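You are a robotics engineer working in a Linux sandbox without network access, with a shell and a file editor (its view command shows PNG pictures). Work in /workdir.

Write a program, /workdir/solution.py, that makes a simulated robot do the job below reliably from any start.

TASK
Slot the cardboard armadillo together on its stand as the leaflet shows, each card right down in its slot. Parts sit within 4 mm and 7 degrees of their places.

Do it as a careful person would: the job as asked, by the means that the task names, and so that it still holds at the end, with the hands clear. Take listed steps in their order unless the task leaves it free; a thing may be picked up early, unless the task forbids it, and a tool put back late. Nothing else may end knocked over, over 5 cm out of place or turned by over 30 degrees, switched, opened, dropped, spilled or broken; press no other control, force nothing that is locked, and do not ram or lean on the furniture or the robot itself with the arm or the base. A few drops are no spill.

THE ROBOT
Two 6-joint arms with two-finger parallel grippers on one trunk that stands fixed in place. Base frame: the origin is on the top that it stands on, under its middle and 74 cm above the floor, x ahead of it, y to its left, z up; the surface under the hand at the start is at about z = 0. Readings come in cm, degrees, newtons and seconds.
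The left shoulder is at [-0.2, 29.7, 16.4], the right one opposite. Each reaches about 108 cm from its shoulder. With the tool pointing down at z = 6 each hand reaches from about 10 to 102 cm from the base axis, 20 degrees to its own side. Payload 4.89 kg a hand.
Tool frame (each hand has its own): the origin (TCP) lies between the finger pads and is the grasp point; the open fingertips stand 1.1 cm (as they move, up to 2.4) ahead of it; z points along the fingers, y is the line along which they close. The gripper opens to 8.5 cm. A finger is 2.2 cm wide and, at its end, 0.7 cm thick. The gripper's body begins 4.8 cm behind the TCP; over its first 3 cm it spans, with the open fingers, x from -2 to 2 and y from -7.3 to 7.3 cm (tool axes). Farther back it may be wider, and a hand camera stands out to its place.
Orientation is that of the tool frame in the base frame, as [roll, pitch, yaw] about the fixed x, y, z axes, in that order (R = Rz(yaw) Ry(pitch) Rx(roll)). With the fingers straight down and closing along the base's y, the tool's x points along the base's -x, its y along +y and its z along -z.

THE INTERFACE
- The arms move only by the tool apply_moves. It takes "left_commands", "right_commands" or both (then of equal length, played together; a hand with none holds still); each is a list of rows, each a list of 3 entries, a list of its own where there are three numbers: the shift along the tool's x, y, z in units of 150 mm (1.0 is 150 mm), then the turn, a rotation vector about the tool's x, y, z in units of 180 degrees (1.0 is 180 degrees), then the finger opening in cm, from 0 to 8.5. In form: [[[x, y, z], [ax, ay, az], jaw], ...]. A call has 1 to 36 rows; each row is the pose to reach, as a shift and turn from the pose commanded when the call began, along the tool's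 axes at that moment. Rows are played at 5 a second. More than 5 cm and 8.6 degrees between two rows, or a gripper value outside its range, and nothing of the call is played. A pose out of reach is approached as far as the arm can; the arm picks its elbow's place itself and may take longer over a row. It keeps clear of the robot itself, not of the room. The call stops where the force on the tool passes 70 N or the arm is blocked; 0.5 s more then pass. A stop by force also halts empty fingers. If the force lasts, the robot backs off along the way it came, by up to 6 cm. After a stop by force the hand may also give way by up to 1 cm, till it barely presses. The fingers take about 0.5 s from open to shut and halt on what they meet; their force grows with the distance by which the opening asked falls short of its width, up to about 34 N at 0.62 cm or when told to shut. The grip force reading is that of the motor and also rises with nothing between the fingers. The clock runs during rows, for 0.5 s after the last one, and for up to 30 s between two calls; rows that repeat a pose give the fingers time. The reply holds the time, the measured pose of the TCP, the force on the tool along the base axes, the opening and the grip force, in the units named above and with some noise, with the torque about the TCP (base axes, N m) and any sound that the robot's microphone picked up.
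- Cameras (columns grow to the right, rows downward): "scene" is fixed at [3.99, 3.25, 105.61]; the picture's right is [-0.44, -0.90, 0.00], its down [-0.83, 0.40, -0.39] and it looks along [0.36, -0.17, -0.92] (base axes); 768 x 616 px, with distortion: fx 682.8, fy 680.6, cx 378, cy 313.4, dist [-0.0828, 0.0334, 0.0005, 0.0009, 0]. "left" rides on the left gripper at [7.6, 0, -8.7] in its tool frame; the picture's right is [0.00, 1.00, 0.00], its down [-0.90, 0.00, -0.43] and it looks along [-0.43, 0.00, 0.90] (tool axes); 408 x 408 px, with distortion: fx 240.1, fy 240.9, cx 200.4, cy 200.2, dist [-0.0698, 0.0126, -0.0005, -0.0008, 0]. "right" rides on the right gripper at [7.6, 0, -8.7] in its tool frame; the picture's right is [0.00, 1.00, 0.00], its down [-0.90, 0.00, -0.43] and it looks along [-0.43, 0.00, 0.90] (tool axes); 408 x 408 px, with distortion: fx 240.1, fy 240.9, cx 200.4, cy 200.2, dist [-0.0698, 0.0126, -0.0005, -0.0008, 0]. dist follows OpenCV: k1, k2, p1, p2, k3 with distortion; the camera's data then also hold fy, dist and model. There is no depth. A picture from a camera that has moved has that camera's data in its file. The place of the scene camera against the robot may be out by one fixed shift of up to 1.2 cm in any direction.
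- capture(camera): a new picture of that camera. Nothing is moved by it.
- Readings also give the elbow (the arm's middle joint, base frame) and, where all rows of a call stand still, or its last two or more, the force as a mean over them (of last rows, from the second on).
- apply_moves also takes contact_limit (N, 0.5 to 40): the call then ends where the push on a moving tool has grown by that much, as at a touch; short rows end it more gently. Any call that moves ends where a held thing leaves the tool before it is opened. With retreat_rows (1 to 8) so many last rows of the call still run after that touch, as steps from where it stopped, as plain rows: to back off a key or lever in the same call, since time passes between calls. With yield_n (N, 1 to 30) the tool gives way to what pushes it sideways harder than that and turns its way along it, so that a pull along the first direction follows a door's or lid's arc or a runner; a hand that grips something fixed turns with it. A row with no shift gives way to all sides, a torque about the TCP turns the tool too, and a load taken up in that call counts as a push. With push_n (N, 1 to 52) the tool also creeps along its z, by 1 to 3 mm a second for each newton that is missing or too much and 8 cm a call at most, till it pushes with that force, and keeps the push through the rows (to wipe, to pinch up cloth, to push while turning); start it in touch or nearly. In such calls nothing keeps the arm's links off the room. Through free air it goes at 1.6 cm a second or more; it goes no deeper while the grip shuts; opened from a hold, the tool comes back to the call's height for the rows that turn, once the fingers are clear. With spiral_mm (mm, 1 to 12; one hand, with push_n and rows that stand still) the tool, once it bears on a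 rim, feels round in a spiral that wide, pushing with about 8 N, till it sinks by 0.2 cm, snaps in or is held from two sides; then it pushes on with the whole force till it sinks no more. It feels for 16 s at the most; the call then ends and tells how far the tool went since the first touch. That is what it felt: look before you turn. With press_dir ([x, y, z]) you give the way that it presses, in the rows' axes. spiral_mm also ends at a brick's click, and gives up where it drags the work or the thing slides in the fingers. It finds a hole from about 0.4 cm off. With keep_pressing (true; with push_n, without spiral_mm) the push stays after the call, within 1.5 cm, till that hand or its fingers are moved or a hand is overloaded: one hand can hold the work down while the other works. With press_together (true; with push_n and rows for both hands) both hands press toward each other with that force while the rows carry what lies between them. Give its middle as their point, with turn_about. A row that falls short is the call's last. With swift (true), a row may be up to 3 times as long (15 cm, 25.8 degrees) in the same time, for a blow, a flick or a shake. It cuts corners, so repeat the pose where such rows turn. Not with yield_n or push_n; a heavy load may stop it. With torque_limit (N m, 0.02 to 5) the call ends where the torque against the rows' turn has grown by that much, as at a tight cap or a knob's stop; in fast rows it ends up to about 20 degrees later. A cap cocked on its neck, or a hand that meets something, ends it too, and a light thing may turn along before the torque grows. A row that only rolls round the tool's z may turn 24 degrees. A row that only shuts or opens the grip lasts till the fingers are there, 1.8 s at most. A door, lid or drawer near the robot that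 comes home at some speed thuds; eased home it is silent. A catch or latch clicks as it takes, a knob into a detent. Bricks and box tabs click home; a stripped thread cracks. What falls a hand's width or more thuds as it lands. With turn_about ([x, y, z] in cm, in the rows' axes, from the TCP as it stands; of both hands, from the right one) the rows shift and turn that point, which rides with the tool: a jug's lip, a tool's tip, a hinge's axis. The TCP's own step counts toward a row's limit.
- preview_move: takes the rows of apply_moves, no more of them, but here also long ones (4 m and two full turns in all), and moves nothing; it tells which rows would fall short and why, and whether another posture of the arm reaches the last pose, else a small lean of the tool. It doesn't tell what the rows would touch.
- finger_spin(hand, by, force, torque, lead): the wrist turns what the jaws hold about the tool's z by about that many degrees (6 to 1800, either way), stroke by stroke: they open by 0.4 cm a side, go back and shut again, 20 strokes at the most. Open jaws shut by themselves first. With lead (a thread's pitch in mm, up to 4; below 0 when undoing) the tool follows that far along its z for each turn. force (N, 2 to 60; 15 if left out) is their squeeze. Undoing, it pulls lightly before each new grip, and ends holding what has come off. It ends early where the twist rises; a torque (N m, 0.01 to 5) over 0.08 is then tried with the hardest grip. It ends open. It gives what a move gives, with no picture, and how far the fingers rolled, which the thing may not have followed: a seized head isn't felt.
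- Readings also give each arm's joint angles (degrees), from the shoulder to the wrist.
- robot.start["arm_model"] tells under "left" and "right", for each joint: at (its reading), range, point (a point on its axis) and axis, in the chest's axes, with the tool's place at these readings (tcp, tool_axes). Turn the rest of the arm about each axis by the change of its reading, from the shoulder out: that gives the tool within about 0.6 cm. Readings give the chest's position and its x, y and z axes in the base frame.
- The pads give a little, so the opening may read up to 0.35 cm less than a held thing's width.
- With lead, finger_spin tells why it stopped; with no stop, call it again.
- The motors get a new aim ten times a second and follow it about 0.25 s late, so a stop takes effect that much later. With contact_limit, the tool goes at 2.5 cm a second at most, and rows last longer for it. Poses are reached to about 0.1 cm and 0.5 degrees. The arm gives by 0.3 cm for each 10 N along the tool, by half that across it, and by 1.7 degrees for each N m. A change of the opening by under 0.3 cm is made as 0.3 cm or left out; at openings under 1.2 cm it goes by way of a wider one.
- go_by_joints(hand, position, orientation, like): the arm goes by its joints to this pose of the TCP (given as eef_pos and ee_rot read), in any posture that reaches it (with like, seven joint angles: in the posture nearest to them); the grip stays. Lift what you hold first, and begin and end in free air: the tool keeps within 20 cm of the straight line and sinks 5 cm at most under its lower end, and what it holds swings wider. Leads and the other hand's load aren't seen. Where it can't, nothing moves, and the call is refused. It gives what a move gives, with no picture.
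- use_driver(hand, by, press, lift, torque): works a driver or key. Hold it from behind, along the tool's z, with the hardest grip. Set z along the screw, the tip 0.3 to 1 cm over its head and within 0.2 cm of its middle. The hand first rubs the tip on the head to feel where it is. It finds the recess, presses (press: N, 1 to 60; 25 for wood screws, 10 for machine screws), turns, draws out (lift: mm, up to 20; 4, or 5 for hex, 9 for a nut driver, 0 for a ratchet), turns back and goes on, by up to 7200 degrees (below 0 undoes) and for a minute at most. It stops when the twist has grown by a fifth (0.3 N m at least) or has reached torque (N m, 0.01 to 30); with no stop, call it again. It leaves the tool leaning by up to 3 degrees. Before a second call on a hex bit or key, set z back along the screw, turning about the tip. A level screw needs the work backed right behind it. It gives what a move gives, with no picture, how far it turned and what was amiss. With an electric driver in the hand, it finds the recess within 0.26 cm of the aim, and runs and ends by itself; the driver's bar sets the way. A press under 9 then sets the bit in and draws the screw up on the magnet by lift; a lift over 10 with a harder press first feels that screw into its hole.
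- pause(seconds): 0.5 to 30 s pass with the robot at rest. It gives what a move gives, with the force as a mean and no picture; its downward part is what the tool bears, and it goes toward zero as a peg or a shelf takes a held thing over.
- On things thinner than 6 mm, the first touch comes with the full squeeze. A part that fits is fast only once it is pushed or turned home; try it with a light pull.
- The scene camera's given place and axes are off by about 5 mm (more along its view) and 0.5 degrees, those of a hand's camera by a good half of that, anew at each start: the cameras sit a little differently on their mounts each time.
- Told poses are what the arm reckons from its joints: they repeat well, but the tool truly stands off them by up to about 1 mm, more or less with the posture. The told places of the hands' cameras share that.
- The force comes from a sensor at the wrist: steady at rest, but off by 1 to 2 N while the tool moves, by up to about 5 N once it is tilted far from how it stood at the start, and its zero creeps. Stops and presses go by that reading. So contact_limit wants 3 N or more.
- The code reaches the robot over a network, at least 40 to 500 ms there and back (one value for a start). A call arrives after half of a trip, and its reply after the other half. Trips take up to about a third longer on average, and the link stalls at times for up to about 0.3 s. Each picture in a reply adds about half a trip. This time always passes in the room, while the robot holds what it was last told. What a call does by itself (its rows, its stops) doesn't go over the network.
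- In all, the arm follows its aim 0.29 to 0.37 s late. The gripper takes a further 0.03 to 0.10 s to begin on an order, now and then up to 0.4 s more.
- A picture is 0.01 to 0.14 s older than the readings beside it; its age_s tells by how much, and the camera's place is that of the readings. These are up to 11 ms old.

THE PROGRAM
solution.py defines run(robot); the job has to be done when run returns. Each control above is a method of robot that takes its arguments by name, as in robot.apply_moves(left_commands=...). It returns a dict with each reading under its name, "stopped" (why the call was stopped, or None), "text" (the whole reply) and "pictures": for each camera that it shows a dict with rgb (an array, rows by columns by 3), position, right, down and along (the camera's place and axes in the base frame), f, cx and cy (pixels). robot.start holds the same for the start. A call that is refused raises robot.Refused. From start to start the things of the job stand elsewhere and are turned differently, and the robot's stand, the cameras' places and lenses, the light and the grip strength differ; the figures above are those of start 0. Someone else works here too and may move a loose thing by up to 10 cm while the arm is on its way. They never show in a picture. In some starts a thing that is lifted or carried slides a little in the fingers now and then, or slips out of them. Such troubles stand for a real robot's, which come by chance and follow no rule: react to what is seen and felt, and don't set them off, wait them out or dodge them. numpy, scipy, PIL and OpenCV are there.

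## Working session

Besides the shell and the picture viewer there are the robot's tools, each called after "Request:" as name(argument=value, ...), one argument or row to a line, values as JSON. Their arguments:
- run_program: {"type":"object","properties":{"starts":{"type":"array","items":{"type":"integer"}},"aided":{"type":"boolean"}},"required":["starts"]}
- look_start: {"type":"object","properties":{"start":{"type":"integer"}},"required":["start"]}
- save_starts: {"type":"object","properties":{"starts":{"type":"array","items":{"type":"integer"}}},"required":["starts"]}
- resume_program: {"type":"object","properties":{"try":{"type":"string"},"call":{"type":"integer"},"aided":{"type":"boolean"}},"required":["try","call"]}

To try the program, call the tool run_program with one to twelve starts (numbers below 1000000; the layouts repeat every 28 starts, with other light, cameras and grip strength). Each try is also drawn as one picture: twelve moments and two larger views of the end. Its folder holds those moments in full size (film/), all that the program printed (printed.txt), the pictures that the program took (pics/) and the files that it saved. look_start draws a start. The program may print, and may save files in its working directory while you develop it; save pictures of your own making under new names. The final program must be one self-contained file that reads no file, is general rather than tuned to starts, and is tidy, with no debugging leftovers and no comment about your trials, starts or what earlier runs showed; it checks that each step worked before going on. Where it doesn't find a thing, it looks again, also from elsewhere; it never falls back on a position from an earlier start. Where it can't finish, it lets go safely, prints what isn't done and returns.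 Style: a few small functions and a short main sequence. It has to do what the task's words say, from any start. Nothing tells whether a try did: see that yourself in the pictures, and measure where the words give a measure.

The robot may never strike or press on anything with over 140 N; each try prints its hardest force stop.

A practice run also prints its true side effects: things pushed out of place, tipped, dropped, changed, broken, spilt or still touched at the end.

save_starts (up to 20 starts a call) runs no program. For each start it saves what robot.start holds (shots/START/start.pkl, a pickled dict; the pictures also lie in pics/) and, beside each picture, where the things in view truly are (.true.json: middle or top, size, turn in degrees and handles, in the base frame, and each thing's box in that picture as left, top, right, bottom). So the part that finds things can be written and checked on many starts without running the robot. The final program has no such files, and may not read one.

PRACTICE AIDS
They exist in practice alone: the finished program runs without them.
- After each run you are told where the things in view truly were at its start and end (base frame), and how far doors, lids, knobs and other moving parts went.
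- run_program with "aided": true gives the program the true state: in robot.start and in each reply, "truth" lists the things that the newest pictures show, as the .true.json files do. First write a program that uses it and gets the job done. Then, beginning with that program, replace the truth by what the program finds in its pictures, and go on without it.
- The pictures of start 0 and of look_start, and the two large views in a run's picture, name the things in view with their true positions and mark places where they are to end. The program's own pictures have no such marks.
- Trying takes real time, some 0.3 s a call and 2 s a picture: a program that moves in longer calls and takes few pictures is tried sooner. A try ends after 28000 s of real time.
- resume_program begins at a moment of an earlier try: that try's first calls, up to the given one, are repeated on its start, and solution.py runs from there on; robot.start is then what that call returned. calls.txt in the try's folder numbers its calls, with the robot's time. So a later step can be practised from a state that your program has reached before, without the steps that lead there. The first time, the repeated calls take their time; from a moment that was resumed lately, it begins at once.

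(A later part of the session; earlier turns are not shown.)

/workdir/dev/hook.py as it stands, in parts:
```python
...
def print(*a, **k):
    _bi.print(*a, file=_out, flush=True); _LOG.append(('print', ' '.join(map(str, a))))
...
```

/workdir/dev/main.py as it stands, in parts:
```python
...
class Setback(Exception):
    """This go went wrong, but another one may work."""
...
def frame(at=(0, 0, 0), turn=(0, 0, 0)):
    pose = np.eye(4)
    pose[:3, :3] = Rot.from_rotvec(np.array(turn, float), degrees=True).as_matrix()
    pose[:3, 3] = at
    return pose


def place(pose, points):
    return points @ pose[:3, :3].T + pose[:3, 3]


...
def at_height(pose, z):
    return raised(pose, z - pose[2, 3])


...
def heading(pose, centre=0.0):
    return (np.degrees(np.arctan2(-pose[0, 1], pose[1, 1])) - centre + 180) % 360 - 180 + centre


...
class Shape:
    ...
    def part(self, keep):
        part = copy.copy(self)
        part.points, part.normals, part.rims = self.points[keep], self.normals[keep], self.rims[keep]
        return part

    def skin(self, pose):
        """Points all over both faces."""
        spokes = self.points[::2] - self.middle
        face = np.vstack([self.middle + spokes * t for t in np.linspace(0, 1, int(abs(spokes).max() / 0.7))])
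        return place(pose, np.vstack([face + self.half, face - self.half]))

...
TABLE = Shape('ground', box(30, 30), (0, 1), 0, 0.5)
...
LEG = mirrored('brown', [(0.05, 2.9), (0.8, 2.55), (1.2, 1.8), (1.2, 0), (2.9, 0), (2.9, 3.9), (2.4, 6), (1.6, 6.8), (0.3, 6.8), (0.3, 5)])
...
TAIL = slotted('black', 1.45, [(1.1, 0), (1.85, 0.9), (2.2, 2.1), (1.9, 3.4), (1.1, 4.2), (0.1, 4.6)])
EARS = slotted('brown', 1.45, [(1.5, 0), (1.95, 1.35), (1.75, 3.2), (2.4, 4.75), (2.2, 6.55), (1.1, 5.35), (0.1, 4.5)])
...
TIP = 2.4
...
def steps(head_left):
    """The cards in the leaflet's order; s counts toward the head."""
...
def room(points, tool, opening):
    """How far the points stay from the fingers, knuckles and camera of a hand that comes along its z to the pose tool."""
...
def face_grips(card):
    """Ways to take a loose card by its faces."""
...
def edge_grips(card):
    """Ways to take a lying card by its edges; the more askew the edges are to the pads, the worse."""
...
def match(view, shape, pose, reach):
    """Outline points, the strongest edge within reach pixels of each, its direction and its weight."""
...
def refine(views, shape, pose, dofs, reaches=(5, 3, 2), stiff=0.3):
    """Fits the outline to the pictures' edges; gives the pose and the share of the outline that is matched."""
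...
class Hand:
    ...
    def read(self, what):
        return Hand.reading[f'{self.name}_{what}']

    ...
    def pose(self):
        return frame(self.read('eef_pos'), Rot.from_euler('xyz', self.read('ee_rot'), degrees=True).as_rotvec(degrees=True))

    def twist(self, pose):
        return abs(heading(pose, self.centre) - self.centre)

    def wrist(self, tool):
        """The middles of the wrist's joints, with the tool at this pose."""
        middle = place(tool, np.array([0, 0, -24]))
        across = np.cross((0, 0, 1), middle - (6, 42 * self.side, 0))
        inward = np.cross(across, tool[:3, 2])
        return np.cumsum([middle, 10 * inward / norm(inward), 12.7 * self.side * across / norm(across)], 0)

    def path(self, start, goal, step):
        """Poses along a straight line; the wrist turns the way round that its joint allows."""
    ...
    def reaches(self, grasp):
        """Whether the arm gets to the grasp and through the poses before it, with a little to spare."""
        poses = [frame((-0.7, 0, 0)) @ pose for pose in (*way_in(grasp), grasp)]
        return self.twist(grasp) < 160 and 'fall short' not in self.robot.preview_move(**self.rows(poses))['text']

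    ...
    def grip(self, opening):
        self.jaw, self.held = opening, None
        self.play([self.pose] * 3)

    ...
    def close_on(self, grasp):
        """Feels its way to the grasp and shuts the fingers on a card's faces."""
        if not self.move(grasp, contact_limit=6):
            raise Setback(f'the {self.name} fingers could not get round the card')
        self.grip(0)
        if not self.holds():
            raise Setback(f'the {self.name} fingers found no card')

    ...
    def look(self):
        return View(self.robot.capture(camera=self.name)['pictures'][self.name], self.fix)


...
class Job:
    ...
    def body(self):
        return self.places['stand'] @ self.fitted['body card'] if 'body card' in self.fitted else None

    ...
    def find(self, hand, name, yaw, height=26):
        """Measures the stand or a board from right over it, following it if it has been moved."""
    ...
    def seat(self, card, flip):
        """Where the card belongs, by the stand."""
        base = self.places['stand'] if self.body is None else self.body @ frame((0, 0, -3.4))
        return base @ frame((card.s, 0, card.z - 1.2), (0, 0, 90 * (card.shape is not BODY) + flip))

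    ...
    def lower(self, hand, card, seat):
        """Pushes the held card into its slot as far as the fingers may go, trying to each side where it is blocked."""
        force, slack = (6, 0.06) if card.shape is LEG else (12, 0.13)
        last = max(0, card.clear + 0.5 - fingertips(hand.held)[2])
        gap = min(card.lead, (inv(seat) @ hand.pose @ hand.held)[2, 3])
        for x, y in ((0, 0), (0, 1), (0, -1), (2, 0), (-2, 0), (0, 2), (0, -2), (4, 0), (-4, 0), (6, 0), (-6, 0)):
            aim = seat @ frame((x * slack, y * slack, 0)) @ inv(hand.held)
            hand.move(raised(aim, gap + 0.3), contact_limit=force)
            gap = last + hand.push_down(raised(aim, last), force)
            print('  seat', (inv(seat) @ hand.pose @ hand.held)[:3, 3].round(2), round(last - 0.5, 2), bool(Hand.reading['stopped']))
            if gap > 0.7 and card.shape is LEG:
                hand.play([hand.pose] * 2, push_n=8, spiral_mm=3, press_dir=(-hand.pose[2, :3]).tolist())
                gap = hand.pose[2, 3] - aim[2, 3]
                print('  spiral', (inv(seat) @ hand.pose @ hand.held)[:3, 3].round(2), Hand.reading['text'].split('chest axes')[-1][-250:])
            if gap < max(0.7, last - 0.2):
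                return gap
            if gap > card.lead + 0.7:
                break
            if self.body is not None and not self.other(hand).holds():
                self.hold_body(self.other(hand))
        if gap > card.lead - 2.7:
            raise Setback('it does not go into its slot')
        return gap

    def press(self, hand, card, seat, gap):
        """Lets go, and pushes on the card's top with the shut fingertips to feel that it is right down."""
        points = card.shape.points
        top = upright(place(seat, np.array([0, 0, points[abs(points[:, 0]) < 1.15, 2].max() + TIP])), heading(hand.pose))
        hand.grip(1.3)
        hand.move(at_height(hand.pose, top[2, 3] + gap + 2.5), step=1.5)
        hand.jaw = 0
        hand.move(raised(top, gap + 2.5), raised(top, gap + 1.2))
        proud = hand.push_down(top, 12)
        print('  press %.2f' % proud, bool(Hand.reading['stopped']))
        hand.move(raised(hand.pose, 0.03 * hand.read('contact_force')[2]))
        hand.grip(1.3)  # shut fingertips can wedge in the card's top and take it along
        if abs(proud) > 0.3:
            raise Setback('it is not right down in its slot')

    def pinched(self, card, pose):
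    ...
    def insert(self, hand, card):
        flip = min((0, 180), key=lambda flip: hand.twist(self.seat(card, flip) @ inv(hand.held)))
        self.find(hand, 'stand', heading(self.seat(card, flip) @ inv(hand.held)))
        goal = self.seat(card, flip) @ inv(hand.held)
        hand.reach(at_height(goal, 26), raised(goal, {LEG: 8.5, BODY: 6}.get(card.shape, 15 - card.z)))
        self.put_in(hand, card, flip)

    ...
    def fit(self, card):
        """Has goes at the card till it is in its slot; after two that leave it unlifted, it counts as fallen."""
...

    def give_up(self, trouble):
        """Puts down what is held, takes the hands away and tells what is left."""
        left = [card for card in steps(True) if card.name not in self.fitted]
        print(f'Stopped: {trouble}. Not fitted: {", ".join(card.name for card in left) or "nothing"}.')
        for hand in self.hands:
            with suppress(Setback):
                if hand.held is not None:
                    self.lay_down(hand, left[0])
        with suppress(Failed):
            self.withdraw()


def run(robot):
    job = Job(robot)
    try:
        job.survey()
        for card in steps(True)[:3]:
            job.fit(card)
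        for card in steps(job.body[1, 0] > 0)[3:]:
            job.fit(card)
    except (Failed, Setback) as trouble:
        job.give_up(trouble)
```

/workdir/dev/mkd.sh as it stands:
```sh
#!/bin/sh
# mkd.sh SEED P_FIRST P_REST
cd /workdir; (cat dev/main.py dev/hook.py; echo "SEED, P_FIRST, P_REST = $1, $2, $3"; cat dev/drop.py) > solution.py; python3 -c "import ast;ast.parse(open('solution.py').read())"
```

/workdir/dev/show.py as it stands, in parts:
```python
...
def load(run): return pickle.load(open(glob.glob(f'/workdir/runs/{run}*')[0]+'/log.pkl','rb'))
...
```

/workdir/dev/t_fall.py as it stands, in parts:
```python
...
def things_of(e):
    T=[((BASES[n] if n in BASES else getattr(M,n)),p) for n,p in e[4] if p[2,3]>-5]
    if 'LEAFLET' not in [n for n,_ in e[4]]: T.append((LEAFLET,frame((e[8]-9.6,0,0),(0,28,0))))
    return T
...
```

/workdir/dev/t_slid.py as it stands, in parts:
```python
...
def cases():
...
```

```bash
cd /workdir; cat > dev/pressd.py <<'E'
import sys,glob,re,collections,numpy as np
D=collections.defaultdict(list)
for a in sys.argv[1:]:
  for d in sorted(glob.glob(f'/workdir/runs/{a}*')):
    c=None
    for l in open(d+'/out.txt'):
        m=re.match(r'(.*) (left|right) lean',l)
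        if m: c=m[1].replace('first ','').replace('second ','')
        if l.startswith('  press'): D[c].append((float(l.split()[1]),l.split()[2]=='True'))
for c,v in D.items(): v=np.array(v); print(c,len(v),'mean %.2f min %.2f max %.2f stopped %.2f'%(v[:,0].mean(),v[:,0].min(),v[:,0].max(),v[:,1].mean()))
E
python3 dev/pressd.py 032 033 027; grep -h "body share\|held share" runs/03[23]*/out.txt | awk '{print $1, int($3*10)/10}' | sort | uniq -c; grep -h "^cal" runs/033*/out.txt | sed 's/.*\] \[/[/'
```

```text
leg card 44 mean -0.03 min -0.10 max 0.05 stopped 0.55
body card 22 mean 0.00 min -0.04 max 0.08 stopped 0.36
large silver band 22 mean -0.09 min -0.16 max -0.02 stopped 0.14
large gold band 42 mean -0.10 min -0.16 max -0.01 stopped 0.12
small silver band 42 mean -0.10 min -0.17 max -0.01 stopped 0.17
small gold band 41 mean -0.13 min -0.19 max -0.06 stopped 0.00
tail ring 20 mean -0.20 min -0.23 max -0.16 stopped 0.00
ear card 20 mean 0.06 min -0.03 max 0.13 stopped 0.80
      7 body 0.6
     36 body 0.7
     52 body 0.8
     12 body 0.9
      1 body 1
      1 held 0.4
      4 held 0.6
     19 held 0.7
     43 held 0.8
     82 held 0.9
[0.78 0.87 1.   0.99 0.78 1.   0.78]
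[0.65 0.78 0.78 0.77 1.   0.78 1.  ]
[0.77 0.65 0.78 0.98 0.99 1.   0.78]
[0.87 0.77 0.78 0.77 1.   0.77 1.  ]
[0.78 0.87 0.99 0.99 0.77 0.98 0.78]
[0.78 0.77 0.78 0.78 0.97 0.76 0.99]
[0.87 0.78 0.76 0.72 0.99 0.77 1.  ]
[0.78 0.87 0.99 0.95 0.74 0.98 0.71]
[0.85 0.78 0.73 0.67 0.99 0.77 1.  ]
[0.77 0.87 0.98 0.97 0.77 0.99 0.74]
[0.77 0.87 1.   1.   0.78 1.   0.78]
[0.78 0.78 0.78 0.77 1.   0.75 0.78]
[0.87 0.78 0.73 0.72 1.   0.78 0.98]
[0.78 0.87 1.   0.99 0.76 0.98 0.7 ]
[0.78 0.87 1.   0.99 0.78 1.   0.77]
[0.87 0.78 0.77 0.78 0.97 0.77 0.94]
```

```bash
cd /workdir; cp dev/main.py dev/main_v5.py; python3 - <<'E'
s=open('dev/main.py').read()
def rep(a,b):
    global s
    assert s.count(a)==1,(a,s.count(a)); s=s.replace(a,b)
rep("force, slack = (6, 0.06) if card.shape is LEG else (12, 0.13)","force, slack, inside = (6, 0.06, 0.7) if card.shape is LEG else (12, 0.13, 1.1)")
rep("if gap > 0.7 and card.shape is LEG:","if gap > inside and card.shape is LEG:")
rep("if gap < max(0.7, last - 0.2):","if gap < max(inside, last - 0.2):")
rep("""        if abs(proud) > 0.3:
            raise Setback('it is not right down in its slot')
""","""        if not -0.37 < proud < 0.25:
            raise Setback('it is not right down in its slot')
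        if card.shape in (TAIL, EARS):  # these two have play in their notches, so a last pinch sets them square
            hand.close_on(at_height(top, seat[2, 3] + card.clear + 0.1 + TIP))
            hand.grip(1.3)
""")
rep("""    def give_up(self, trouble):""","""    def review(self, cards):
        \"\"\"Looks the finished model over, for cards whose tops no longer show where they were left.\"\"\"
        stand = self.find(self.right, 'stand', heading(self.places['stand'], self.right.centre) % 180 - 90, 28)
        view = self.right.look()
        for card in cards:
            top = card.shape.part(card.shape.points[:, 2] > card.clear)
            print('  review', card.name, refine([view], top, stand @ self.fitted[card.name], (1,), (2,))[1])

    def give_up(self, trouble):""")
rep("""        for card in steps(job.body[1, 0] > 0)[3:]:
            job.fit(card)
""","""        rest = steps(job.body[1, 0] > 0)[3:]
        for card in rest:
            job.fit(card)
        job.review(rest)
""")
open('dev/main.py','w').write(s)
E
sh dev/mkd.sh 5 0.35 0.3
```

```text
(no output)
```

Request:
run_program(
  starts=[6,14,18,21,9,2],
  aided=true,
)

```text
start 6: the program ran to its end; ended at 1372 s after 607 calls; force stops 0; side effects: none; picture: runs/034_start6/film.png
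truly, at the start (base frame, cm): slotted stand middle [29.6, -6.1, 1.2], turned -59.0 degrees; leg card middle [39.0, 20.0, 4.0], turned -90.0 degrees; leg card middle [39.0, 14.5, 4.0], turned -90.0 degrees; small gold band middle [40.9, -26.0, 3.7], turned -92.0 degrees; small silver band middle [26.7, -30.3, 4.4], turned -92.0 degrees; large gold band middle [40.5, -35.6, 4.8], turned -92.0 degrees; large silver band middle [26.5, -35.1, 5.0], turned -92.0 degrees; large gold band middle [26.4, -39.9, 4.8], turned -92.0 degrees; small silver band middle [26.9, -25.5, 4.4], turned -92.0 degrees; small gold band middle [40.7, -30.8, 3.7], turned -92.0 degrees; ear card middle [27.0, 20.0, 3.9], turned -90.0 degrees; black tail ring middle [27.0, 14.5, 2.9], turned -90.0 degrees; long body card middle [32.9, 26.0, 4.3], turned -180.0 degrees; armadillo leaflet middle [60.9, -2.7, 13.3], turned -88.0 degrees; band board middle [33.6, -33.0, 1.0], turned -92.0 degrees; body board middle [33.0, 20.0, 1.0], turned -90.0 degrees
truly, at the end (base frame, cm): slotted stand middle [29.6, -6.1, 1.2], turned -59.0 degrees; leg card middle [27.7, -2.7, 4.4], turned -59.0 degrees; leg card middle [31.6, -9.4, 4.4], turned -59.0 degrees; small gold band middle [25.7, 0.7, 8.7], turned -59.0 degrees; small silver band middle [32.3, -10.5, 9.1], turned -59.0 degrees; large gold band middle [31.0, -8.3, 9.3], turned -60.0 degrees; large silver band middle [29.7, -6.0, 9.3], turned -59.0 degrees; large gold band middle [28.4, -3.8, 9.3], turned -59.0 degrees; small silver band middle [27.0, -1.6, 9.1], turned 121.0 degrees; small gold band middle [33.7, -12.8, 8.7], turned -59.0 degrees; ear card middle [35.0, -15.1, 9.1], turned -59.0 degrees; black tail ring middle [24.4, 3.0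, 7.5], turned -59.0 degrees; long body card middle [29.7, -6.0, 8.3], turned 121.0 degrees; red painting t-shirt middle [31.9, 53.7, 3.2], its own corners (two of the hem, then the upper outer ends) [[31.4, 61.6, 0.1], [32.4, 54.4, 0.1], [22.1, 48.8, 0.1], [39.6, 59.2, 0.1]], the middle of its top edge [29.7, 45.4, 0.5], 21% lying open; armadillo leaflet middle [60.9, -2.7, 13.3], turned -88.0 degrees; body board middle [33.0, 20.1, 1.0], turned -90.0 degrees

start 14: the program ran to its end; ended at 976 s after 399 calls; force stops 0; side effects: none; picture: runs/034_start14/film.png
truly, at the start (base frame, cm): slotted stand middle [34.6, -0.8, 1.2], turned 123.0 degrees; leg card middle [38.9, 23.4, 4.0], turned -93.0 degrees; leg card middle [38.6, 17.9, 4.0], turned -93.0 degrees; small gold band middle [39.3, -20.6, 3.7], turned -85.0 degrees; small silver band middle [25.7, -26.5, 4.4], turned -85.0 degrees; large gold band middle [40.1, -30.1, 4.8], turned -85.0 degrees; large silver band middle [26.1, -31.3, 5.0], turned -85.0 degrees; large gold band middle [26.5, -36.1, 4.8], turned -85.0 degrees; small silver band middle [25.3, -21.7, 4.4], turned -85.0 degrees; small gold band middle [39.7, -25.4, 3.7], turned -85.0 degrees; ear card middle [26.9, 24.0, 3.9], turned -93.0 degrees; black tail ring middle [26.6, 18.5, 2.9], turned -93.0 degrees; long body card middle [33.1, 29.7, 4.3], turned 177.0 degrees; armadillo leaflet middle [61.0, -2.0, 13.3], turned -90.0 degrees; body board middle [32.9, 23.7, 1.0], turned -93.0 degrees; band board middle [32.9, -28.3, 1.0], turned -85.0 degrees
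truly, at the end (base frame, cm): slotted stand middle [34.7, -0.5, 1.2], turned 123.0 degrees; leg card middle [32.6, 2.8, 4.4], turned -57.0 degrees; leg card middle [36.8, -3.8, 4.4], turned -57.0 degrees; small gold band middle [30.5, 6.0, 8.7], turned -57.0 degrees; small silver band middle [37.5, -4.8, 9.1], turned -57.0 degrees; large gold band middle [36.1, -2.7, 9.3], turned -58.0 degrees; large silver band middle [34.7, -0.5, 9.3], turned -57.0 degrees; large gold band middle [33.3, 1.7, 9.3], turned -57.0 degrees; small silver band middle [31.9, 3.9, 9.1], turned -57.0 degrees; small gold band middle [38.9, -7.1, 8.7], turned -57.0 degrees; ear card middle [40.4, -9.3, 9.1], turned -57.0 degrees; black tail ring middle [29.0, 8.3, 7.5], turned -57.0 degrees; long body card middle [34.7, -0.4, 8.3], turned 123.0 degrees; armadillo leaflet middle [61.0, -2.0, 13.3], turned -90.0 degrees; red painting t-shirt middle [31.9, 58.7, 3.2], its own corners (two of the hem, then the upper outer ends) [[31.4, 66.6, 0.1], [32.4, 59.4, 0.1], [22.1, 53.8, 0.1], [39.6, 64.2, 0.1]], the middle of its top edge [29.7, 50.4, 0.5], 21% lying open; body board middle [32.9, 23.8, 1.0], turned -93.0 degrees

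start 18: the program ran to its end; ended at 1556 s after 586 calls; force stops 0; side effects: none; picture: runs/034_start18/film.png
truly, at the start (base frame, cm): slotted stand middle [35.9, -4.6, 1.2], turned 124.0 degrees; leg card middle [43.9, 20.3, 4.0], turned -90.0 degrees; leg card middle [43.9, 14.8, 4.0], turned -90.0 degrees; small gold band middle [44.5, -28.8, 3.7], turned -90.0 degrees; small silver band middle [30.4, -33.5, 4.4], turned -90.0 degrees; large gold band middle [44.4, -38.4, 4.8], turned -90.0 degrees; large silver band middle [30.4, -38.3, 5.0], turned -90.0 degrees; large gold band middle [30.4, -43.1, 4.8], turned -90.0 degrees; small silver band middle [30.5, -28.7, 4.4], turned -90.0 degrees; small gold band middle [44.4, -33.6, 3.7], turned -90.0 degrees; ear card middle [31.9, 20.3, 3.9], turned -90.0 degrees; black tail ring middle [31.9, 14.8, 2.9], turned -90.0 degrees; long body card middle [37.8, 26.3, 4.3], turned 180.0 degrees; armadillo leaflet middle [65.6, -0.5, 13.3], turned -90.0 degrees; body board middle [37.9, 20.3, 1.0], turned -90.0 degrees; band board middle [37.4, -36.0, 1.0], turned -90.0 degrees
truly, at the end (base frame, cm): slotted stand middle [36.0, -4.6, 1.2], turned 124.0 degrees; leg card middle [33.8, -1.4, 4.4], turned -56.0 degrees; leg card middle [38.1, -7.9, 4.4], turned -56.0 degrees; small gold band middle [31.6, 1.8, 8.7], turned -56.0 degrees; small silver band middle [38.9, -8.9, 9.1], turned -56.0 degrees; large gold band middle [37.4, -6.8, 9.3], turned -55.0 degrees; large silver band middle [36.0, -4.7, 9.3], turned -56.0 degrees; large gold band middle [34.5, -2.5, 9.3], turned -55.0 degrees; small silver band middle [33.0, -0.3, 9.1], turned -56.0 degrees; small gold band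 middle [40.4, -11.1, 8.7], turned -56.0 degrees; ear card middle [41.9, -13.3, 9.1], turned 124.0 degrees; black tail ring middle [30.1, 4.0, 7.5], turned -55.0 degrees; long body card middle [35.9, -4.6, 8.3], turned 124.0 degrees; red painting t-shirt middle [36.9, 53.7, 3.2], its own corners (two of the hem, then the upper outer ends) [[36.4, 61.6, 0.1], [37.4, 54.4, 0.1], [27.1, 48.8, 0.1], [44.6, 59.2, 0.1]], the middle of its top edge [34.7, 45.4, 0.5], 21% lying open; armadillo leaflet middle [65.6, -0.5, 13.3], turned -90.0 degrees; body board middle [37.9, 20.2, 1.0], turned -90.0 degrees

start 21: the program ran to its end; ended at 914 s after 423 calls; force stops 0; side effects: none; picture: runs/034_start21/film.png
truly, at the start (base frame, cm): slotted stand middle [26.2, -8.8, 1.2], turned -81.0 degrees; leg card middle [32.9, 17.9, 4.0], turned -99.0 degrees; leg card middle [32.0, 12.4, 4.0], turned -99.0 degrees; small gold band middle [36.9, -26.4, 3.7], turned -92.0 degrees; small silver band middle [22.7, -30.6, 4.4], turned -92.0 degrees; large gold band middle [36.5, -36.0, 4.8], turned -92.0 degrees; large silver band middle [22.5, -35.4, 5.0], turned -92.0 degrees; large gold band middle [22.3, -40.2, 4.8], turned -92.0 degrees; small silver band middle [22.9, -25.8, 4.4], turned -92.0 degrees; small gold band middle [36.7, -31.2, 3.7], turned -92.0 degrees; ear card middle [21.1, 19.8, 3.9], turned -99.0 degrees; black tail ring middle [20.2, 14.4, 2.9], turned -99.0 degrees; long body card middle [27.9, 24.8, 4.3], turned 171.0 degrees; armadillo leaflet middle [56.0, -7.0, 13.3], turned -90.0 degrees; band board middle [29.6, -33.3, 1.0], turned -92.0 degrees; body board middle [27.0, 18.8, 1.0], turned -99.0 degrees
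truly, at the end (base frame, cm): slotted stand middle [26.2, -8.7, 1.2], turned -80.0 degrees; leg card middle [25.6, -4.9, 4.4], turned -80.0 degrees; leg card middle [26.9, -12.5, 4.4], turned -80.0 degrees; small gold band middle [25.0, -1.0, 8.7], turned -81.0 degrees; small silver band middle [27.1, -13.8, 9.1], turned -81.0 degrees; large gold band middle [26.7, -11.2, 9.3], turned -80.0 degrees; large silver band middle [26.3, -8.6, 9.3], turned -81.0 degrees; large gold band middle [25.9, -6.1, 9.3], turned -81.0 degrees; small silver band middle [25.4, -3.5, 9.1], turned -81.0 degrees; small gold band middle [27.6, -16.4, 8.7], turned -80.0 degrees; ear card middle [28.0, -19.0, 9.1], turned -80.0 degrees; black tail ring middle [24.6, 1.7, 7.5], turned -80.0 degrees; long body card middle [26.3, -8.6, 8.3], turned 99.0 degrees; armadillo leaflet middle [56.0, -7.0, 13.3], turned -90.0 degrees; red painting t-shirt middle [26.9, 53.7, 3.2], its own corners (two of the hem, then the upper outer ends) [[26.4, 61.6, 0.1], [27.4, 54.4, 0.1], [17.1, 48.8, 0.1], [34.6, 59.2, 0.1]], the middle of its top edge [24.7, 45.4, 0.5], 21% lying open; band board middle [29.6, -33.3, 1.0], turned -93.0 degrees

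start 9: the program ran to its end; ended at 1174 s after 513 calls; force stops 0; side effects: none; picture: runs/034_start9/film.png
truly, at the start (base frame, cm): slotted stand middle [43.1, 2.6, 1.2], turned 100.0 degrees; leg card middle [43.6, 29.1, 4.0], turned -93.0 degrees; leg card middle [43.3, 23.7, 4.0], turned -93.0 degrees; small gold band middle [45.0, -17.8, 3.7], turned -90.0 degrees; small silver band middle [31.0, -22.6, 4.4], turned -90.0 degrees; large gold band middle [45.0, -27.4, 4.8], turned -90.0 degrees; large silver band middle [31.0, -27.4, 5.0], turned -90.0 degrees; large gold band middle [31.0, -32.2, 4.8], turned -90.0 degrees; small silver band middle [31.0, -17.8, 4.4], turned -90.0 degrees; small gold band middle [45.0, -22.6, 3.7], turned -90.0 degrees; ear card middle [31.6, 29.8, 3.9], turned -93.0 degrees; black tail ring middle [31.3, 24.3, 2.9], turned -93.0 degrees; long body card middle [37.8, 35.5, 4.3], turned 177.0 degrees; armadillo leaflet middle [66.0, 3.0, 13.3], turned -90.0 degrees; band board middle [38.0, -25.0, 1.0], turned -90.0 degrees; body board middle [37.6, 29.5, 1.0], turned -93.0 degrees
truly, at the end (base frame, cm): slotted stand middle [43.1, 2.6, 1.2], turned 100.0 degrees; leg card middle [42.4, 6.5, 4.4], turned -80.0 degrees; leg card middle [43.8, -1.2, 4.4], turned -80.0 degrees; small gold band middle [41.8, 10.4, 8.7], turned -80.0 degrees; small silver band middle [44.0, -2.4, 9.1], turned -80.0 degrees; large gold band middle [43.5, 0.1, 9.3], turned -80.0 degrees; large silver band middle [43.1, 2.7, 9.3], turned -80.0 degrees; large gold band middle [42.6, 5.2, 9.3], turned 100.0 degrees; small silver band middle [42.2, 7.8, 9.1], turned -80.0 degrees; small gold band middle [44.4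, -5.0, 8.7], turned -80.0 degrees; ear card middle [44.9, -7.7, 9.1], turned -80.0 degrees; black tail ring middle [41.3, 13.0, 7.5], turned -79.0 degrees; long body card middle [43.1, 2.8, 8.3], turned 100.0 degrees; armadillo leaflet middle [66.0, 3.0, 13.3], turned -90.0 degrees; red painting t-shirt middle [36.9, 63.7, 3.2], its own corners (two of the hem, then the upper outer ends) [[36.4, 71.6, 0.1], [37.4, 64.4, 0.1], [27.1, 58.8, 0.1], [44.6, 69.2, 0.1]], the middle of its top edge [34.7, 55.4, 0.5], 21% lying open; body board middle [37.5, 29.3, 1.0], turned -93.0 degrees

start 2: the program ran to its end; ended at 938 s after 468 calls; force stops 0; side effects: none; picture: runs/034_start2/film.png
truly, at the start (base frame, cm): slotted stand middle [35.4, -4.9, 1.2], turned -53.0 degrees; leg card middle [43.9, 17.7, 4.0], turned -94.0 degrees; leg card middle [43.6, 12.2, 4.0], turned -94.0 degrees; small gold band middle [44.2, -28.0, 3.7], turned -91.0 degrees; small silver band middle [30.1, -32.6, 4.4], turned -91.0 degrees; large gold band middle [44.0, -37.6, 4.8], turned -91.0 degrees; large silver band middle [30.0, -37.4, 5.0], turned -91.0 degrees; large gold band middle [29.9, -42.2, 4.8], turned -91.0 degrees; small silver band middle [30.2, -27.8, 4.4], turned -91.0 degrees; small gold band middle [44.1, -32.8, 3.7], turned -91.0 degrees; ear card middle [32.0, 18.5, 3.9], turned -94.0 degrees; black tail ring middle [31.6, 13.0, 2.9], turned -94.0 degrees; long body card middle [38.3, 24.1, 4.3], turned 176.0 degrees; armadillo leaflet middle [66.0, -7.0, 13.3], turned -90.0 degrees; band board middle [37.0, -35.1, 1.0], turned -91.0 degrees; body board middle [38.0, 18.1, 1.0], turned -94.0 degrees
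truly, at the end (base frame, cm): slotted stand middle [35.4, -5.0, 1.2], turned -53.0 degrees; leg card middle [33.1, -1.9, 4.4], turned -53.0 degrees; leg card middle [37.7, -8.1, 4.4], turned -54.0 degrees; small gold band middle [30.8, 1.2, 8.7], turned -54.0 degrees; small silver band middle [38.5, -9.2, 9.1], turned -53.0 degrees; large gold band middle [37.0, -7.1, 9.3], turned -54.0 degrees; large silver band middle [35.4, -5.0, 9.3], turned -54.0 degrees; large gold band middle [33.9, -2.9, 9.3], turned -54.0 degrees; small silver band middle [32.3, -0.8, 9.1], turned -54.0 degrees; small gold band middle [40.1, -11.3, 8.7], turned -55.0 degrees; ear card middle [35.2, -17.4, 1.4], turned -141.0 degrees; black tail ring middle [29.2, 3.4, 7.5], turned -54.0 degrees; long body card middle [35.4, -4.9, 8.3], turned 126.0 degrees; yellow duster middle [29.2, -67.8, 1.5], its own corners [[38.6, -74.1, 0.1], [35.9, -59.0, 2.0], [19.4, -63.0, 0.1], [26.9, -78.4, 0.1]], 30% lying open; band board middle [37.0, -35.0, 1.0], turned -91.0 degrees
```

```bash
cd /workdir; python3 dev/drep.py 034 | grep -v "^ [A-Z]*[lr] @[0-9]* ok$" | sed 's/<  review[^>]*>//g; s/<[^<>]* 0\.[0-9]\{5,\}>//g' | cut -c1-600; for d in runs/034*; do grep review $d/out.txt | awk '{printf "%.2f ", $NF}'; echo; done; tail -5 runs/034_start2/out.txt
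```

```text
== 034_start2
 FLCl @47 D:pick F0.82(44,12,3.9 t90) p236:0lF ok
 FSGBl @286 D:pick F0.90(44,-28,3.1 t90) p223:0lF <the left hand cannot get there> F0.89(44,-28,3.0 t90) p225:6lF ok
 ECr @422 D:find F0.69(35,-18,1.4 t33) <ot be taken. Not fitted: ear card.>
== 034_start6
 FSSBl @207 D:insp F0.92(35,11,1.4 t19) F0.94(35,11,1.4 t19) p966:8rEH t0.33 F0.93(35,11,1.5 t20) p938:9rEH t0.37 <gers could not get round its edges> F0.92(35,11,1.5 t20) p991:15rEH t0.08 P7.82/7.88 ok
 FSGBl @341 D:find F0.91(31,18,3.5 t90) p96:66lF <  lay [42.8  0.7] -45> F0.98(43,2,0.2 t0) p1763:4rEH t-0.03 P6.14/6.19 ok
 SSGBr @428 D:pick F0.86(52,-42,0.2 t0) <reach@451> F0.98(52,-42,0.2 t0) p894:46rE t-0.01 P6.95/7.04 <  lay [40.3  3.5] -45> F0.94(41,3,0.2 t0) p1738:4lEH t-0.00 P6.14/6.19 ok
 TRl @527 <bad bite> <  lay [38.6  2.4] -45> ok
 ECr @574 ok   < review second large gold band 1.0> <review first small silver band 1.0>     
== 034_start9
 SLGBr @177 D:find F0.85(38,-9,2.4 t28) p139:29lEH t0.19 <it was not between the fingers> F0.90(39,-9,2.3 t23) p127:26lEH t-0.41 P7.8/7.81 ok
 FSGBl @321 D:find F0.88(52,11,0.2 t0) F0.95(52,11,0.2 t0) p5:24rEH t-0.14 P5.87/6.0 ok
 SSGBr @395 D:inse F0.83(44,-5,11.3 t86) ok
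 ECr @476 B1.4 B1.4 ok   < review second large gold band 1.0>    < review second small gold band 1.0>  
== 034_start14
 SLCl @73 B1.1 S ok
 TRl @331 H0.58,0.12,0.11,0.0 B0.9 ok
 ECr @366 ok       < review second small gold band 1.0>  
== 034_start18
 FLCl @47 D:pick F0.79(44,15,3.9 t90) p228:0lF ok
 SLCl @93 H0.79,0.17,-2.51,0.5 <bad bite> <  lay [22.8 -5.9] -45> F0.78(30,-10,2.9 t90) p224:32lF <bad bite> <  lay [21. -4.] -45> ok
 BCl @160 H0.6,0.14,0.06,0.2 ok
 FLGBr @212 H0.88,0.13,-1.14,0.9 <bad bite> <  lay [22.8 -5.8] -45> ok
 FSSBl @277 H0.94,-0.1,-1.49,0.0 <bad bite> <  lay [20.1 -3.1] -45> ok
 FSGBl @351 D:pick F0.94(44,-26,1.7 t24) p988:2rEH t-0.50 P6.14/6.19 ok
 TRl @443 H0.64,0.18,0.09,-0.1 ok
 ECr @478 D:find F0.64(33,-15,1.9 t40) p320:14lEH t0.36 <gers could not get round its edges> F0.72(33,-15,1.7 t33) p198:16lEH t0.32 <it was not between the fingers> F0.72(34,-15,1.7 t32) p197:12lEH t0.05 P4.74/4.81 ok       < review second small gold band 1.0>  
== 034_start21
 FSGBl @272 D:pick F0.86(37,-26,3.1 t90) p202:0lF ok
 TRl @354 H0.62,0.05,0.03,-0.3 B0.8 ok
 ECr @390 ok   < review second large gold band 1.0>  <eview second small silver band 1.0>  < review second small gold band 1.0>  
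1.00 1.00 0.96 0.95 0.81 0.76 1.00 1.00 0.86 
1.00 1.00 0.96 0.76 0.95 0.65 1.00 1.00 0.86 

1.00 1.00 1.00 0.90 1.00 0.76 1.00 1.00 0.92 
1.00 1.00 1.00 1.00 0.71 0.88 0.94 1.00 0.69 
1.00 1.00 1.00 0.90 0.95 0.71 1.00 1.00 0.92 
   NOTE _dropping_play heard: thud
DROP find [ 38.  -10.3  26.4]
ear card: it slipped out of the fingers
  fallen share 0.69 [ 35.22 -17.5    1.45] tilt 33 score 0.43
Stopped: the ear card lies where it cannot be taken. Not fitted: ear card.
```

```bash
cd /workdir; cat dev/fall.py dev/t_fall.py dev/mkcase.py | head -80; python3 - <<'E'
import pickle
L=pickle.load(open('runs/034_start2/log.pkl','rb'))
print([ (i) for i,e in enumerate([e for e in L if e[0]=='fallen'])])
e=[e for e in L if e[0]=='fallen'][-1]
print([t for t in e[7] if 'ear' in t['name'] or 'stand' in t['name'] or 'board' in t['name']])
E
```

```text
"""fall.py RUN list | RUN idx... : pictures of fallen cards with the fit"""
import sys; sys.path.insert(0,'/workdir/dev')
from show import *
import main as M
def cases(run): return [e for e in pickle.load(open(glob.glob(f'/workdir/runs/{run}')[0]+'/log.pkl','rb')) if e[0]=='fallen']
def views_of(e):
    vs=[]
    for pic,pose in e[2]:
        v=View(pic,np.eye(4)); v.pose=pose; vs.append(v)
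    return vs
def tile(v,sh,pose,at,label,size=330,w=200):
    im=np.ascontiguousarray(v.pic['rgb'][...,::-1]); c=v.project(np.array(at,float)); k=size/w
    A=np.array([[k,0,size/2-k*c[0]],[0,k,size/2-k*c[1]]]); im=cv2.warpAffine(im,A,(size,size),flags=cv2.INTER_CUBIC)
    if pose is not None:
        for p in (v.project(place(pose,sh.outline(pose,v.pose[:3,3])))@A[:,:2].T+A[:,2])[::2]: cv2.circle(im,(int(p[0]*8),int(p[1]*8)),6,(0,0,255),-1,cv2.LINE_AA,3)
    cv2.putText(im,label,(3,14),0,0.5,(255,255,255),1); return im
if __name__=='__main__':
    ims=[]
    for a in sys.argv[1:]:
        run,idx=a.split(':'); C=cases(run)
        if idx=='list': print(run,' '.join('%d:%s'%(i,e[1][:1]+e[1].split('_')[-1][0]) for i,e in enumerate(C))); continue
        for i in idx.split(','):
            e=C[int(i)]; sh=getattr(M,e[1]); vs=views_of(e)
            at=place(e[6],sh.middle) if e[6] is not None else (*e[3][:2],1)
            ims+=[tile(v,sh,e[6],at,a.split('start')[1]+' '+e[1]) for v in vs[:2]]
    if ims: cv2.imwrite('/workdir/view/a.png',mont(ims,4))
"""offline test of locate_fallen on logged cases: t_fall.py RUN:idx,... """
import sys; sys.path.insert(0,'/workdir/dev')
from fall import *
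import time,io,contextlib
from multiprocessing import Pool
NAME={'LARGE_SILVER':'large silver','SMALL_SILVER':'small silver','LARGE_GOLD':'large gold','SMALL_GOLD':'small gold','TAIL':'tail','EARS':'ear','LEG':'leg','BODY':'body card'}
def things_of(e):
    T=[((BASES[n] if n in BASES else getattr(M,n)),p) for n,p in e[4] if p[2,3]>-5]
    if 'LEAFLET' not in [n for n,_ in e[4]]: T.append((LEAFLET,frame((e[8]-9.6,0,0),(0,28,0))))
    return T
def one(a):
    tag,e=a; cv2.setNumThreads(1); sh=getattr(M,e[1]); vs=views_of(e); t=time.time(); o=io.StringIO()
    with contextlib.redirect_stdout(o): p=locate_fallen(vs,sh,e[3],things_of(e),e[5] if isinstance(e[5],(list,tuple)) else [e[5]])
    T=[t for t in e[7] or [] if NAME[e[1]] in t['name']]
    at=place(p,sh.middle) if p is not None else np.array((*e[3][:2],1))
    T=sorted(T,key=lambda t:norm(t['centre']-at)) if p is not None else T
    err=min([norm(place(p,(sh.points.max(0)+sh.points.min(0))/2)-t['centre']) for t in T]+[99]) if p is not None else -1
    return '%s %s %s err %.2f %s %.0fs'%(tag,e[1],o.getvalue().strip()[13:],err,[t['centre'] for t in T] if not 0<=err<0.4 else '',time.time()-t),err,[tile(v,sh,p,at,tag) for v in vs[:2]]
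if __name__=='__main__':
    jobs=[]
    for a in sys.argv[1:]:
        run,idx=a.split(':'); C=cases(run); L=pickle.load(open(f'/workdir/runs/{run}/log.pkl','rb'))
        lx=[t['centre'][0] for c in L if c[0]=='call' for t in c[3].get('truth',[]) if 'leaflet' in t['name']][:1]
        jobs+=[('%s:%s'%(run.split('start')[1],i),C[int(i)]+tuple(lx)) for i in (idx.split(',') if idx!='all' else range(len(C)))]
    ims=[]
    for txt,err,t in Pool(2).map(one,jobs):
        print(txt)
        if not 0<=err<0.4: ims+=t
    if ims: cv2.imwrite('/workdir/view/a.png',mont(ims[:16],4))
from fall import *
def rebuild(run,board_name,shape_name,gone):
    L=pickle.load(open(f'/workdir/runs/{run}/log.pkl','rb')); out=[]; cur=[]; fix={}
    for e in L:
        if e[0]=='fit' and e[2]=='locate' and len(e[5][0])==96: board=e[7][0]
        if e[0]=='fit' and e[2]=='locate_fallen' and len(cur)<4: cur.append((e[3],e[4]))
        if e[0]=='print' and e[1].startswith('  fallen'):
            T=[('band board',board)]
            for c in steps(True)[3:10]:
                r=board@frame((*c.holder,0.3)); T.append(('HOLDER',r@frame((0,0,.65))))
                if c.name==shape_name: rest=r; sh=c.shape
                elif c.name not in gone: T.append(([k for k,v in vars(M).items() if v is c.shape][0],r))
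            out.append(('fallen',[k for k,v in vars(M).items() if v is sh][0],cur,rest[:2,3],T,[rest],None,None)); cur=[]
    return out
if __name__=='__main__':
    C=rebuild('032_start22','band board','first small silver band',['large silver band','first large gold band','second large gold band'])[:6]
    pickle.dump(C,open('/tmp/case22.pkl','wb')); ims=[]
    for e in C[:1]+C[2:3]:
        vs=views_of(e); T=[((BASES[n] if n in BASES else getattr(M,n)),p) for n,p in e[4]]
        for v in vs: ims.append(tile(v,SMALL_SILVER,e[5][0],(32.4,-17.1,4),''))
        for v in vs:
            v.pic=dict(v.pic); v.pic['rgb']=(np.dstack([v.strays('silver',T)[0],v.mat,v.blue])*255).astype(np.uint8); ims.append(tile(v,SMALL_SILVER,e[5][0],(32.4,-17.1,4),''))
    cv2.imwrite('/workdir/view/a.png',mont(ims,4))
[0, 1, 2, 3]
[{'name': 'slotted stand', 'centre': [35.4, -5.0, 1.2], 'size': [19.0, 11.0, 2.4], 'yaw': -53.0, 'tilt': 0, 'foot_top_z': [0.0, 2.4]}, {'name': 'ear card', 'centre': [35.2, -17.4, 1.4], 'size': [0.5, 4.8, 6.6], 'yaw': -141.0, 'tilt': 86, 'foot_top_z': [-0.3, 3.1]}, {'name': 'band board', 'centre': [37.0, -35.0, 1.0], 'size': [20.0, 28.0, 2.0], 'yaw': -91.0, 'tilt': 0, 'foot_top_z': [0.0, 2.0]}, {'name': 'body board', 'centre': [37.9, 18.0, 1.0], 'size': [18.0, 31.0, 2.0], 'yaw': -94.0, 'tilt': 0, 'foot_top_z': [0.0, 2.0]}]
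```

```bash
cd /workdir; python3 dev/fall.py 034_start18:list; python3 dev/fall.py 034_start2:3 034_start18:3,4,5
```

```text
034_start18 0:LL 1:LL 2:SG 3:EE 4:EE 5:EE
```

View /workdir/view/a.png

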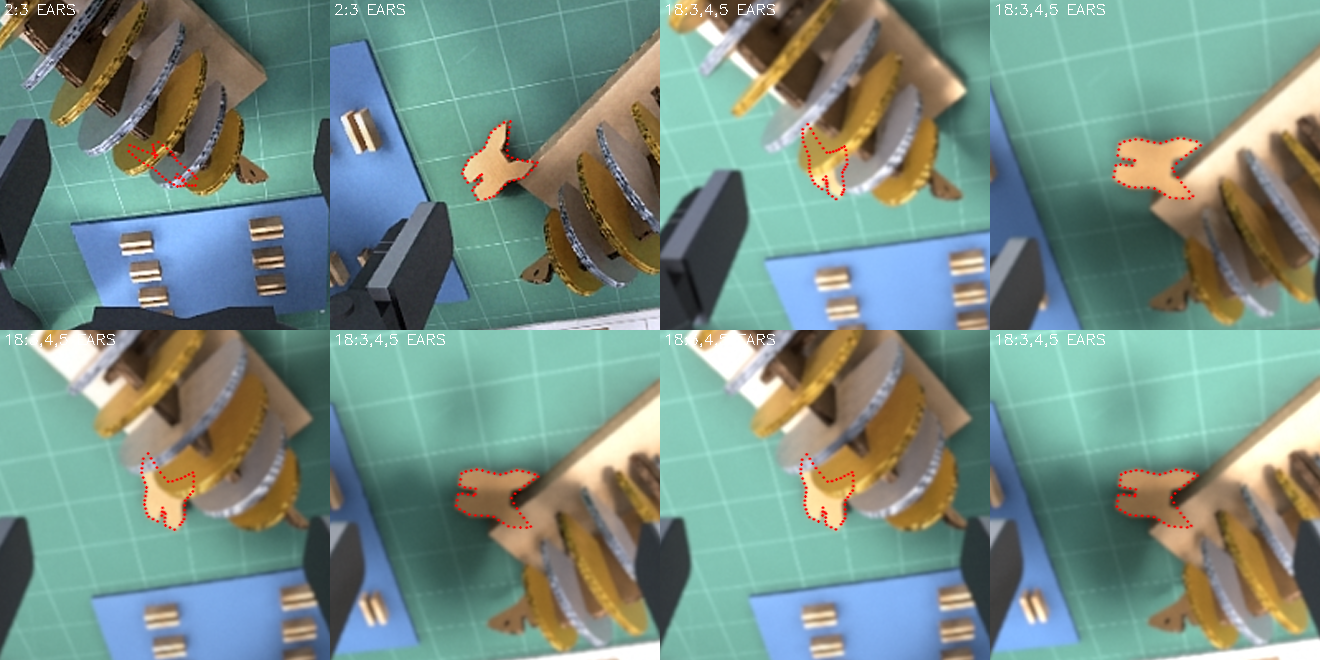

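```bash
cd /workdir; cat > dev/t_plan.py <<'E'
import sys; sys.path.insert(0,'/workdir/dev')
from t_fall import *
run,i=sys.argv[1].split(':'); e=cases(run)[int(i)]
sh=getattr(M,e[1]); card=[c for c in steps(True) if c.shape is sh][0]; pose=e[6]; T=things_of(e)
spot=place(pose,sh.middle)
pts=np.vstack([s.skin(p) for s,p in T]+[TABLE.skin(frame((*spot[:2],0)))])-(0,0,0.25)
tree=KDTree(pts); near=pts[norm(pts[:,:2]-spot[:2],axis=1)<17]
print('normal',(pose[:3,1]*np.sign(pose[2,1])).round(2))
class R: pass
H=[Hand(R,'left',1),Hand(R,'right',-1)]
out=[]
for g in (*face_grips(card),*edge_grips(card)):
    G=pose@g.tool
    if G[2,2]<-0.64: out.append((room(near,G,min(g.width+0.9,8.5)),g.cost,g.width,*[tree.query(h.wrist(G))[0].min() for h in H],*[h.twist(G) for h in H]))
out=np.array(sorted(out,reverse=True)); print(len(out),(out[:,0]>0.1).sum()); print(out[:400:40].round(2))
L=pickle.load(open(f'/workdir/runs/{run}/log.pkl','rb'))
P=[c for c in L[-120:] if c[0]=='call' and c[1]=='preview_move']; print(len(P))
for c in P[-3:]: print(list(c[2])[0],c[3]['text'][:420])
E
python3 dev/t_plan.py 034_start2:3
```

```text
normal [-0.45 -0.3   0.84]
417 91
[[  0.78  11.39   5.42  13.48  16.23 108.69 178.69]
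 [  0.34  25.3    6.86  12.93  15.47 104.49 174.49]
 [  0.14  24.67   4.92  13.28  16.51 122.04  52.04]
 [  0.    11.56   7.34  12.82  15.67  92.78  22.78]
 [ -0.03  24.96   6.96  12.89  15.18  79.73   9.73]
 [ -0.08   9.83   3.84  13.85  16.26 162.36  92.36]
 [ -0.12  16.76   3.9   14.05  16.16  41.28 111.28]
 [ -0.13   4.3    4.75  13.37  16.35 168.31  98.31]
 [ -0.16   9.03   4.74  13.4   16.32 156.39  86.39]
 [ -0.19   3.23   4.73  13.36  16.27 144.53  74.53]]
24
left_commands left hand would fall short: row 1, 2, 3 (row 1: the arm would meet the other arm; short by 1.4 cm and 1.0 degrees; no clear posture reaches the last pose from here; it does with the tool turned by [-13.0, -2.0, -8.0] degrees about the base axes)
left_commands left hand would fall short: row 1, 2, 3 (row 1: the arm would meet the other arm; short by 2.3 cm and 1.0 degrees; no clear posture reaches the last pose from here; it does with the tool turned by [-12.0, -3.0, -8.0] degrees about the base axes)
left_commands left hand would fall short: row 2, 3 (row 2: the arm would meet the other arm; short by 8.4 cm and 0.0 degrees; no clear posture reaches the last pose from here; it does with the tool turned by [8.0, 10.0, 8.0] degrees about the base axes)
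```

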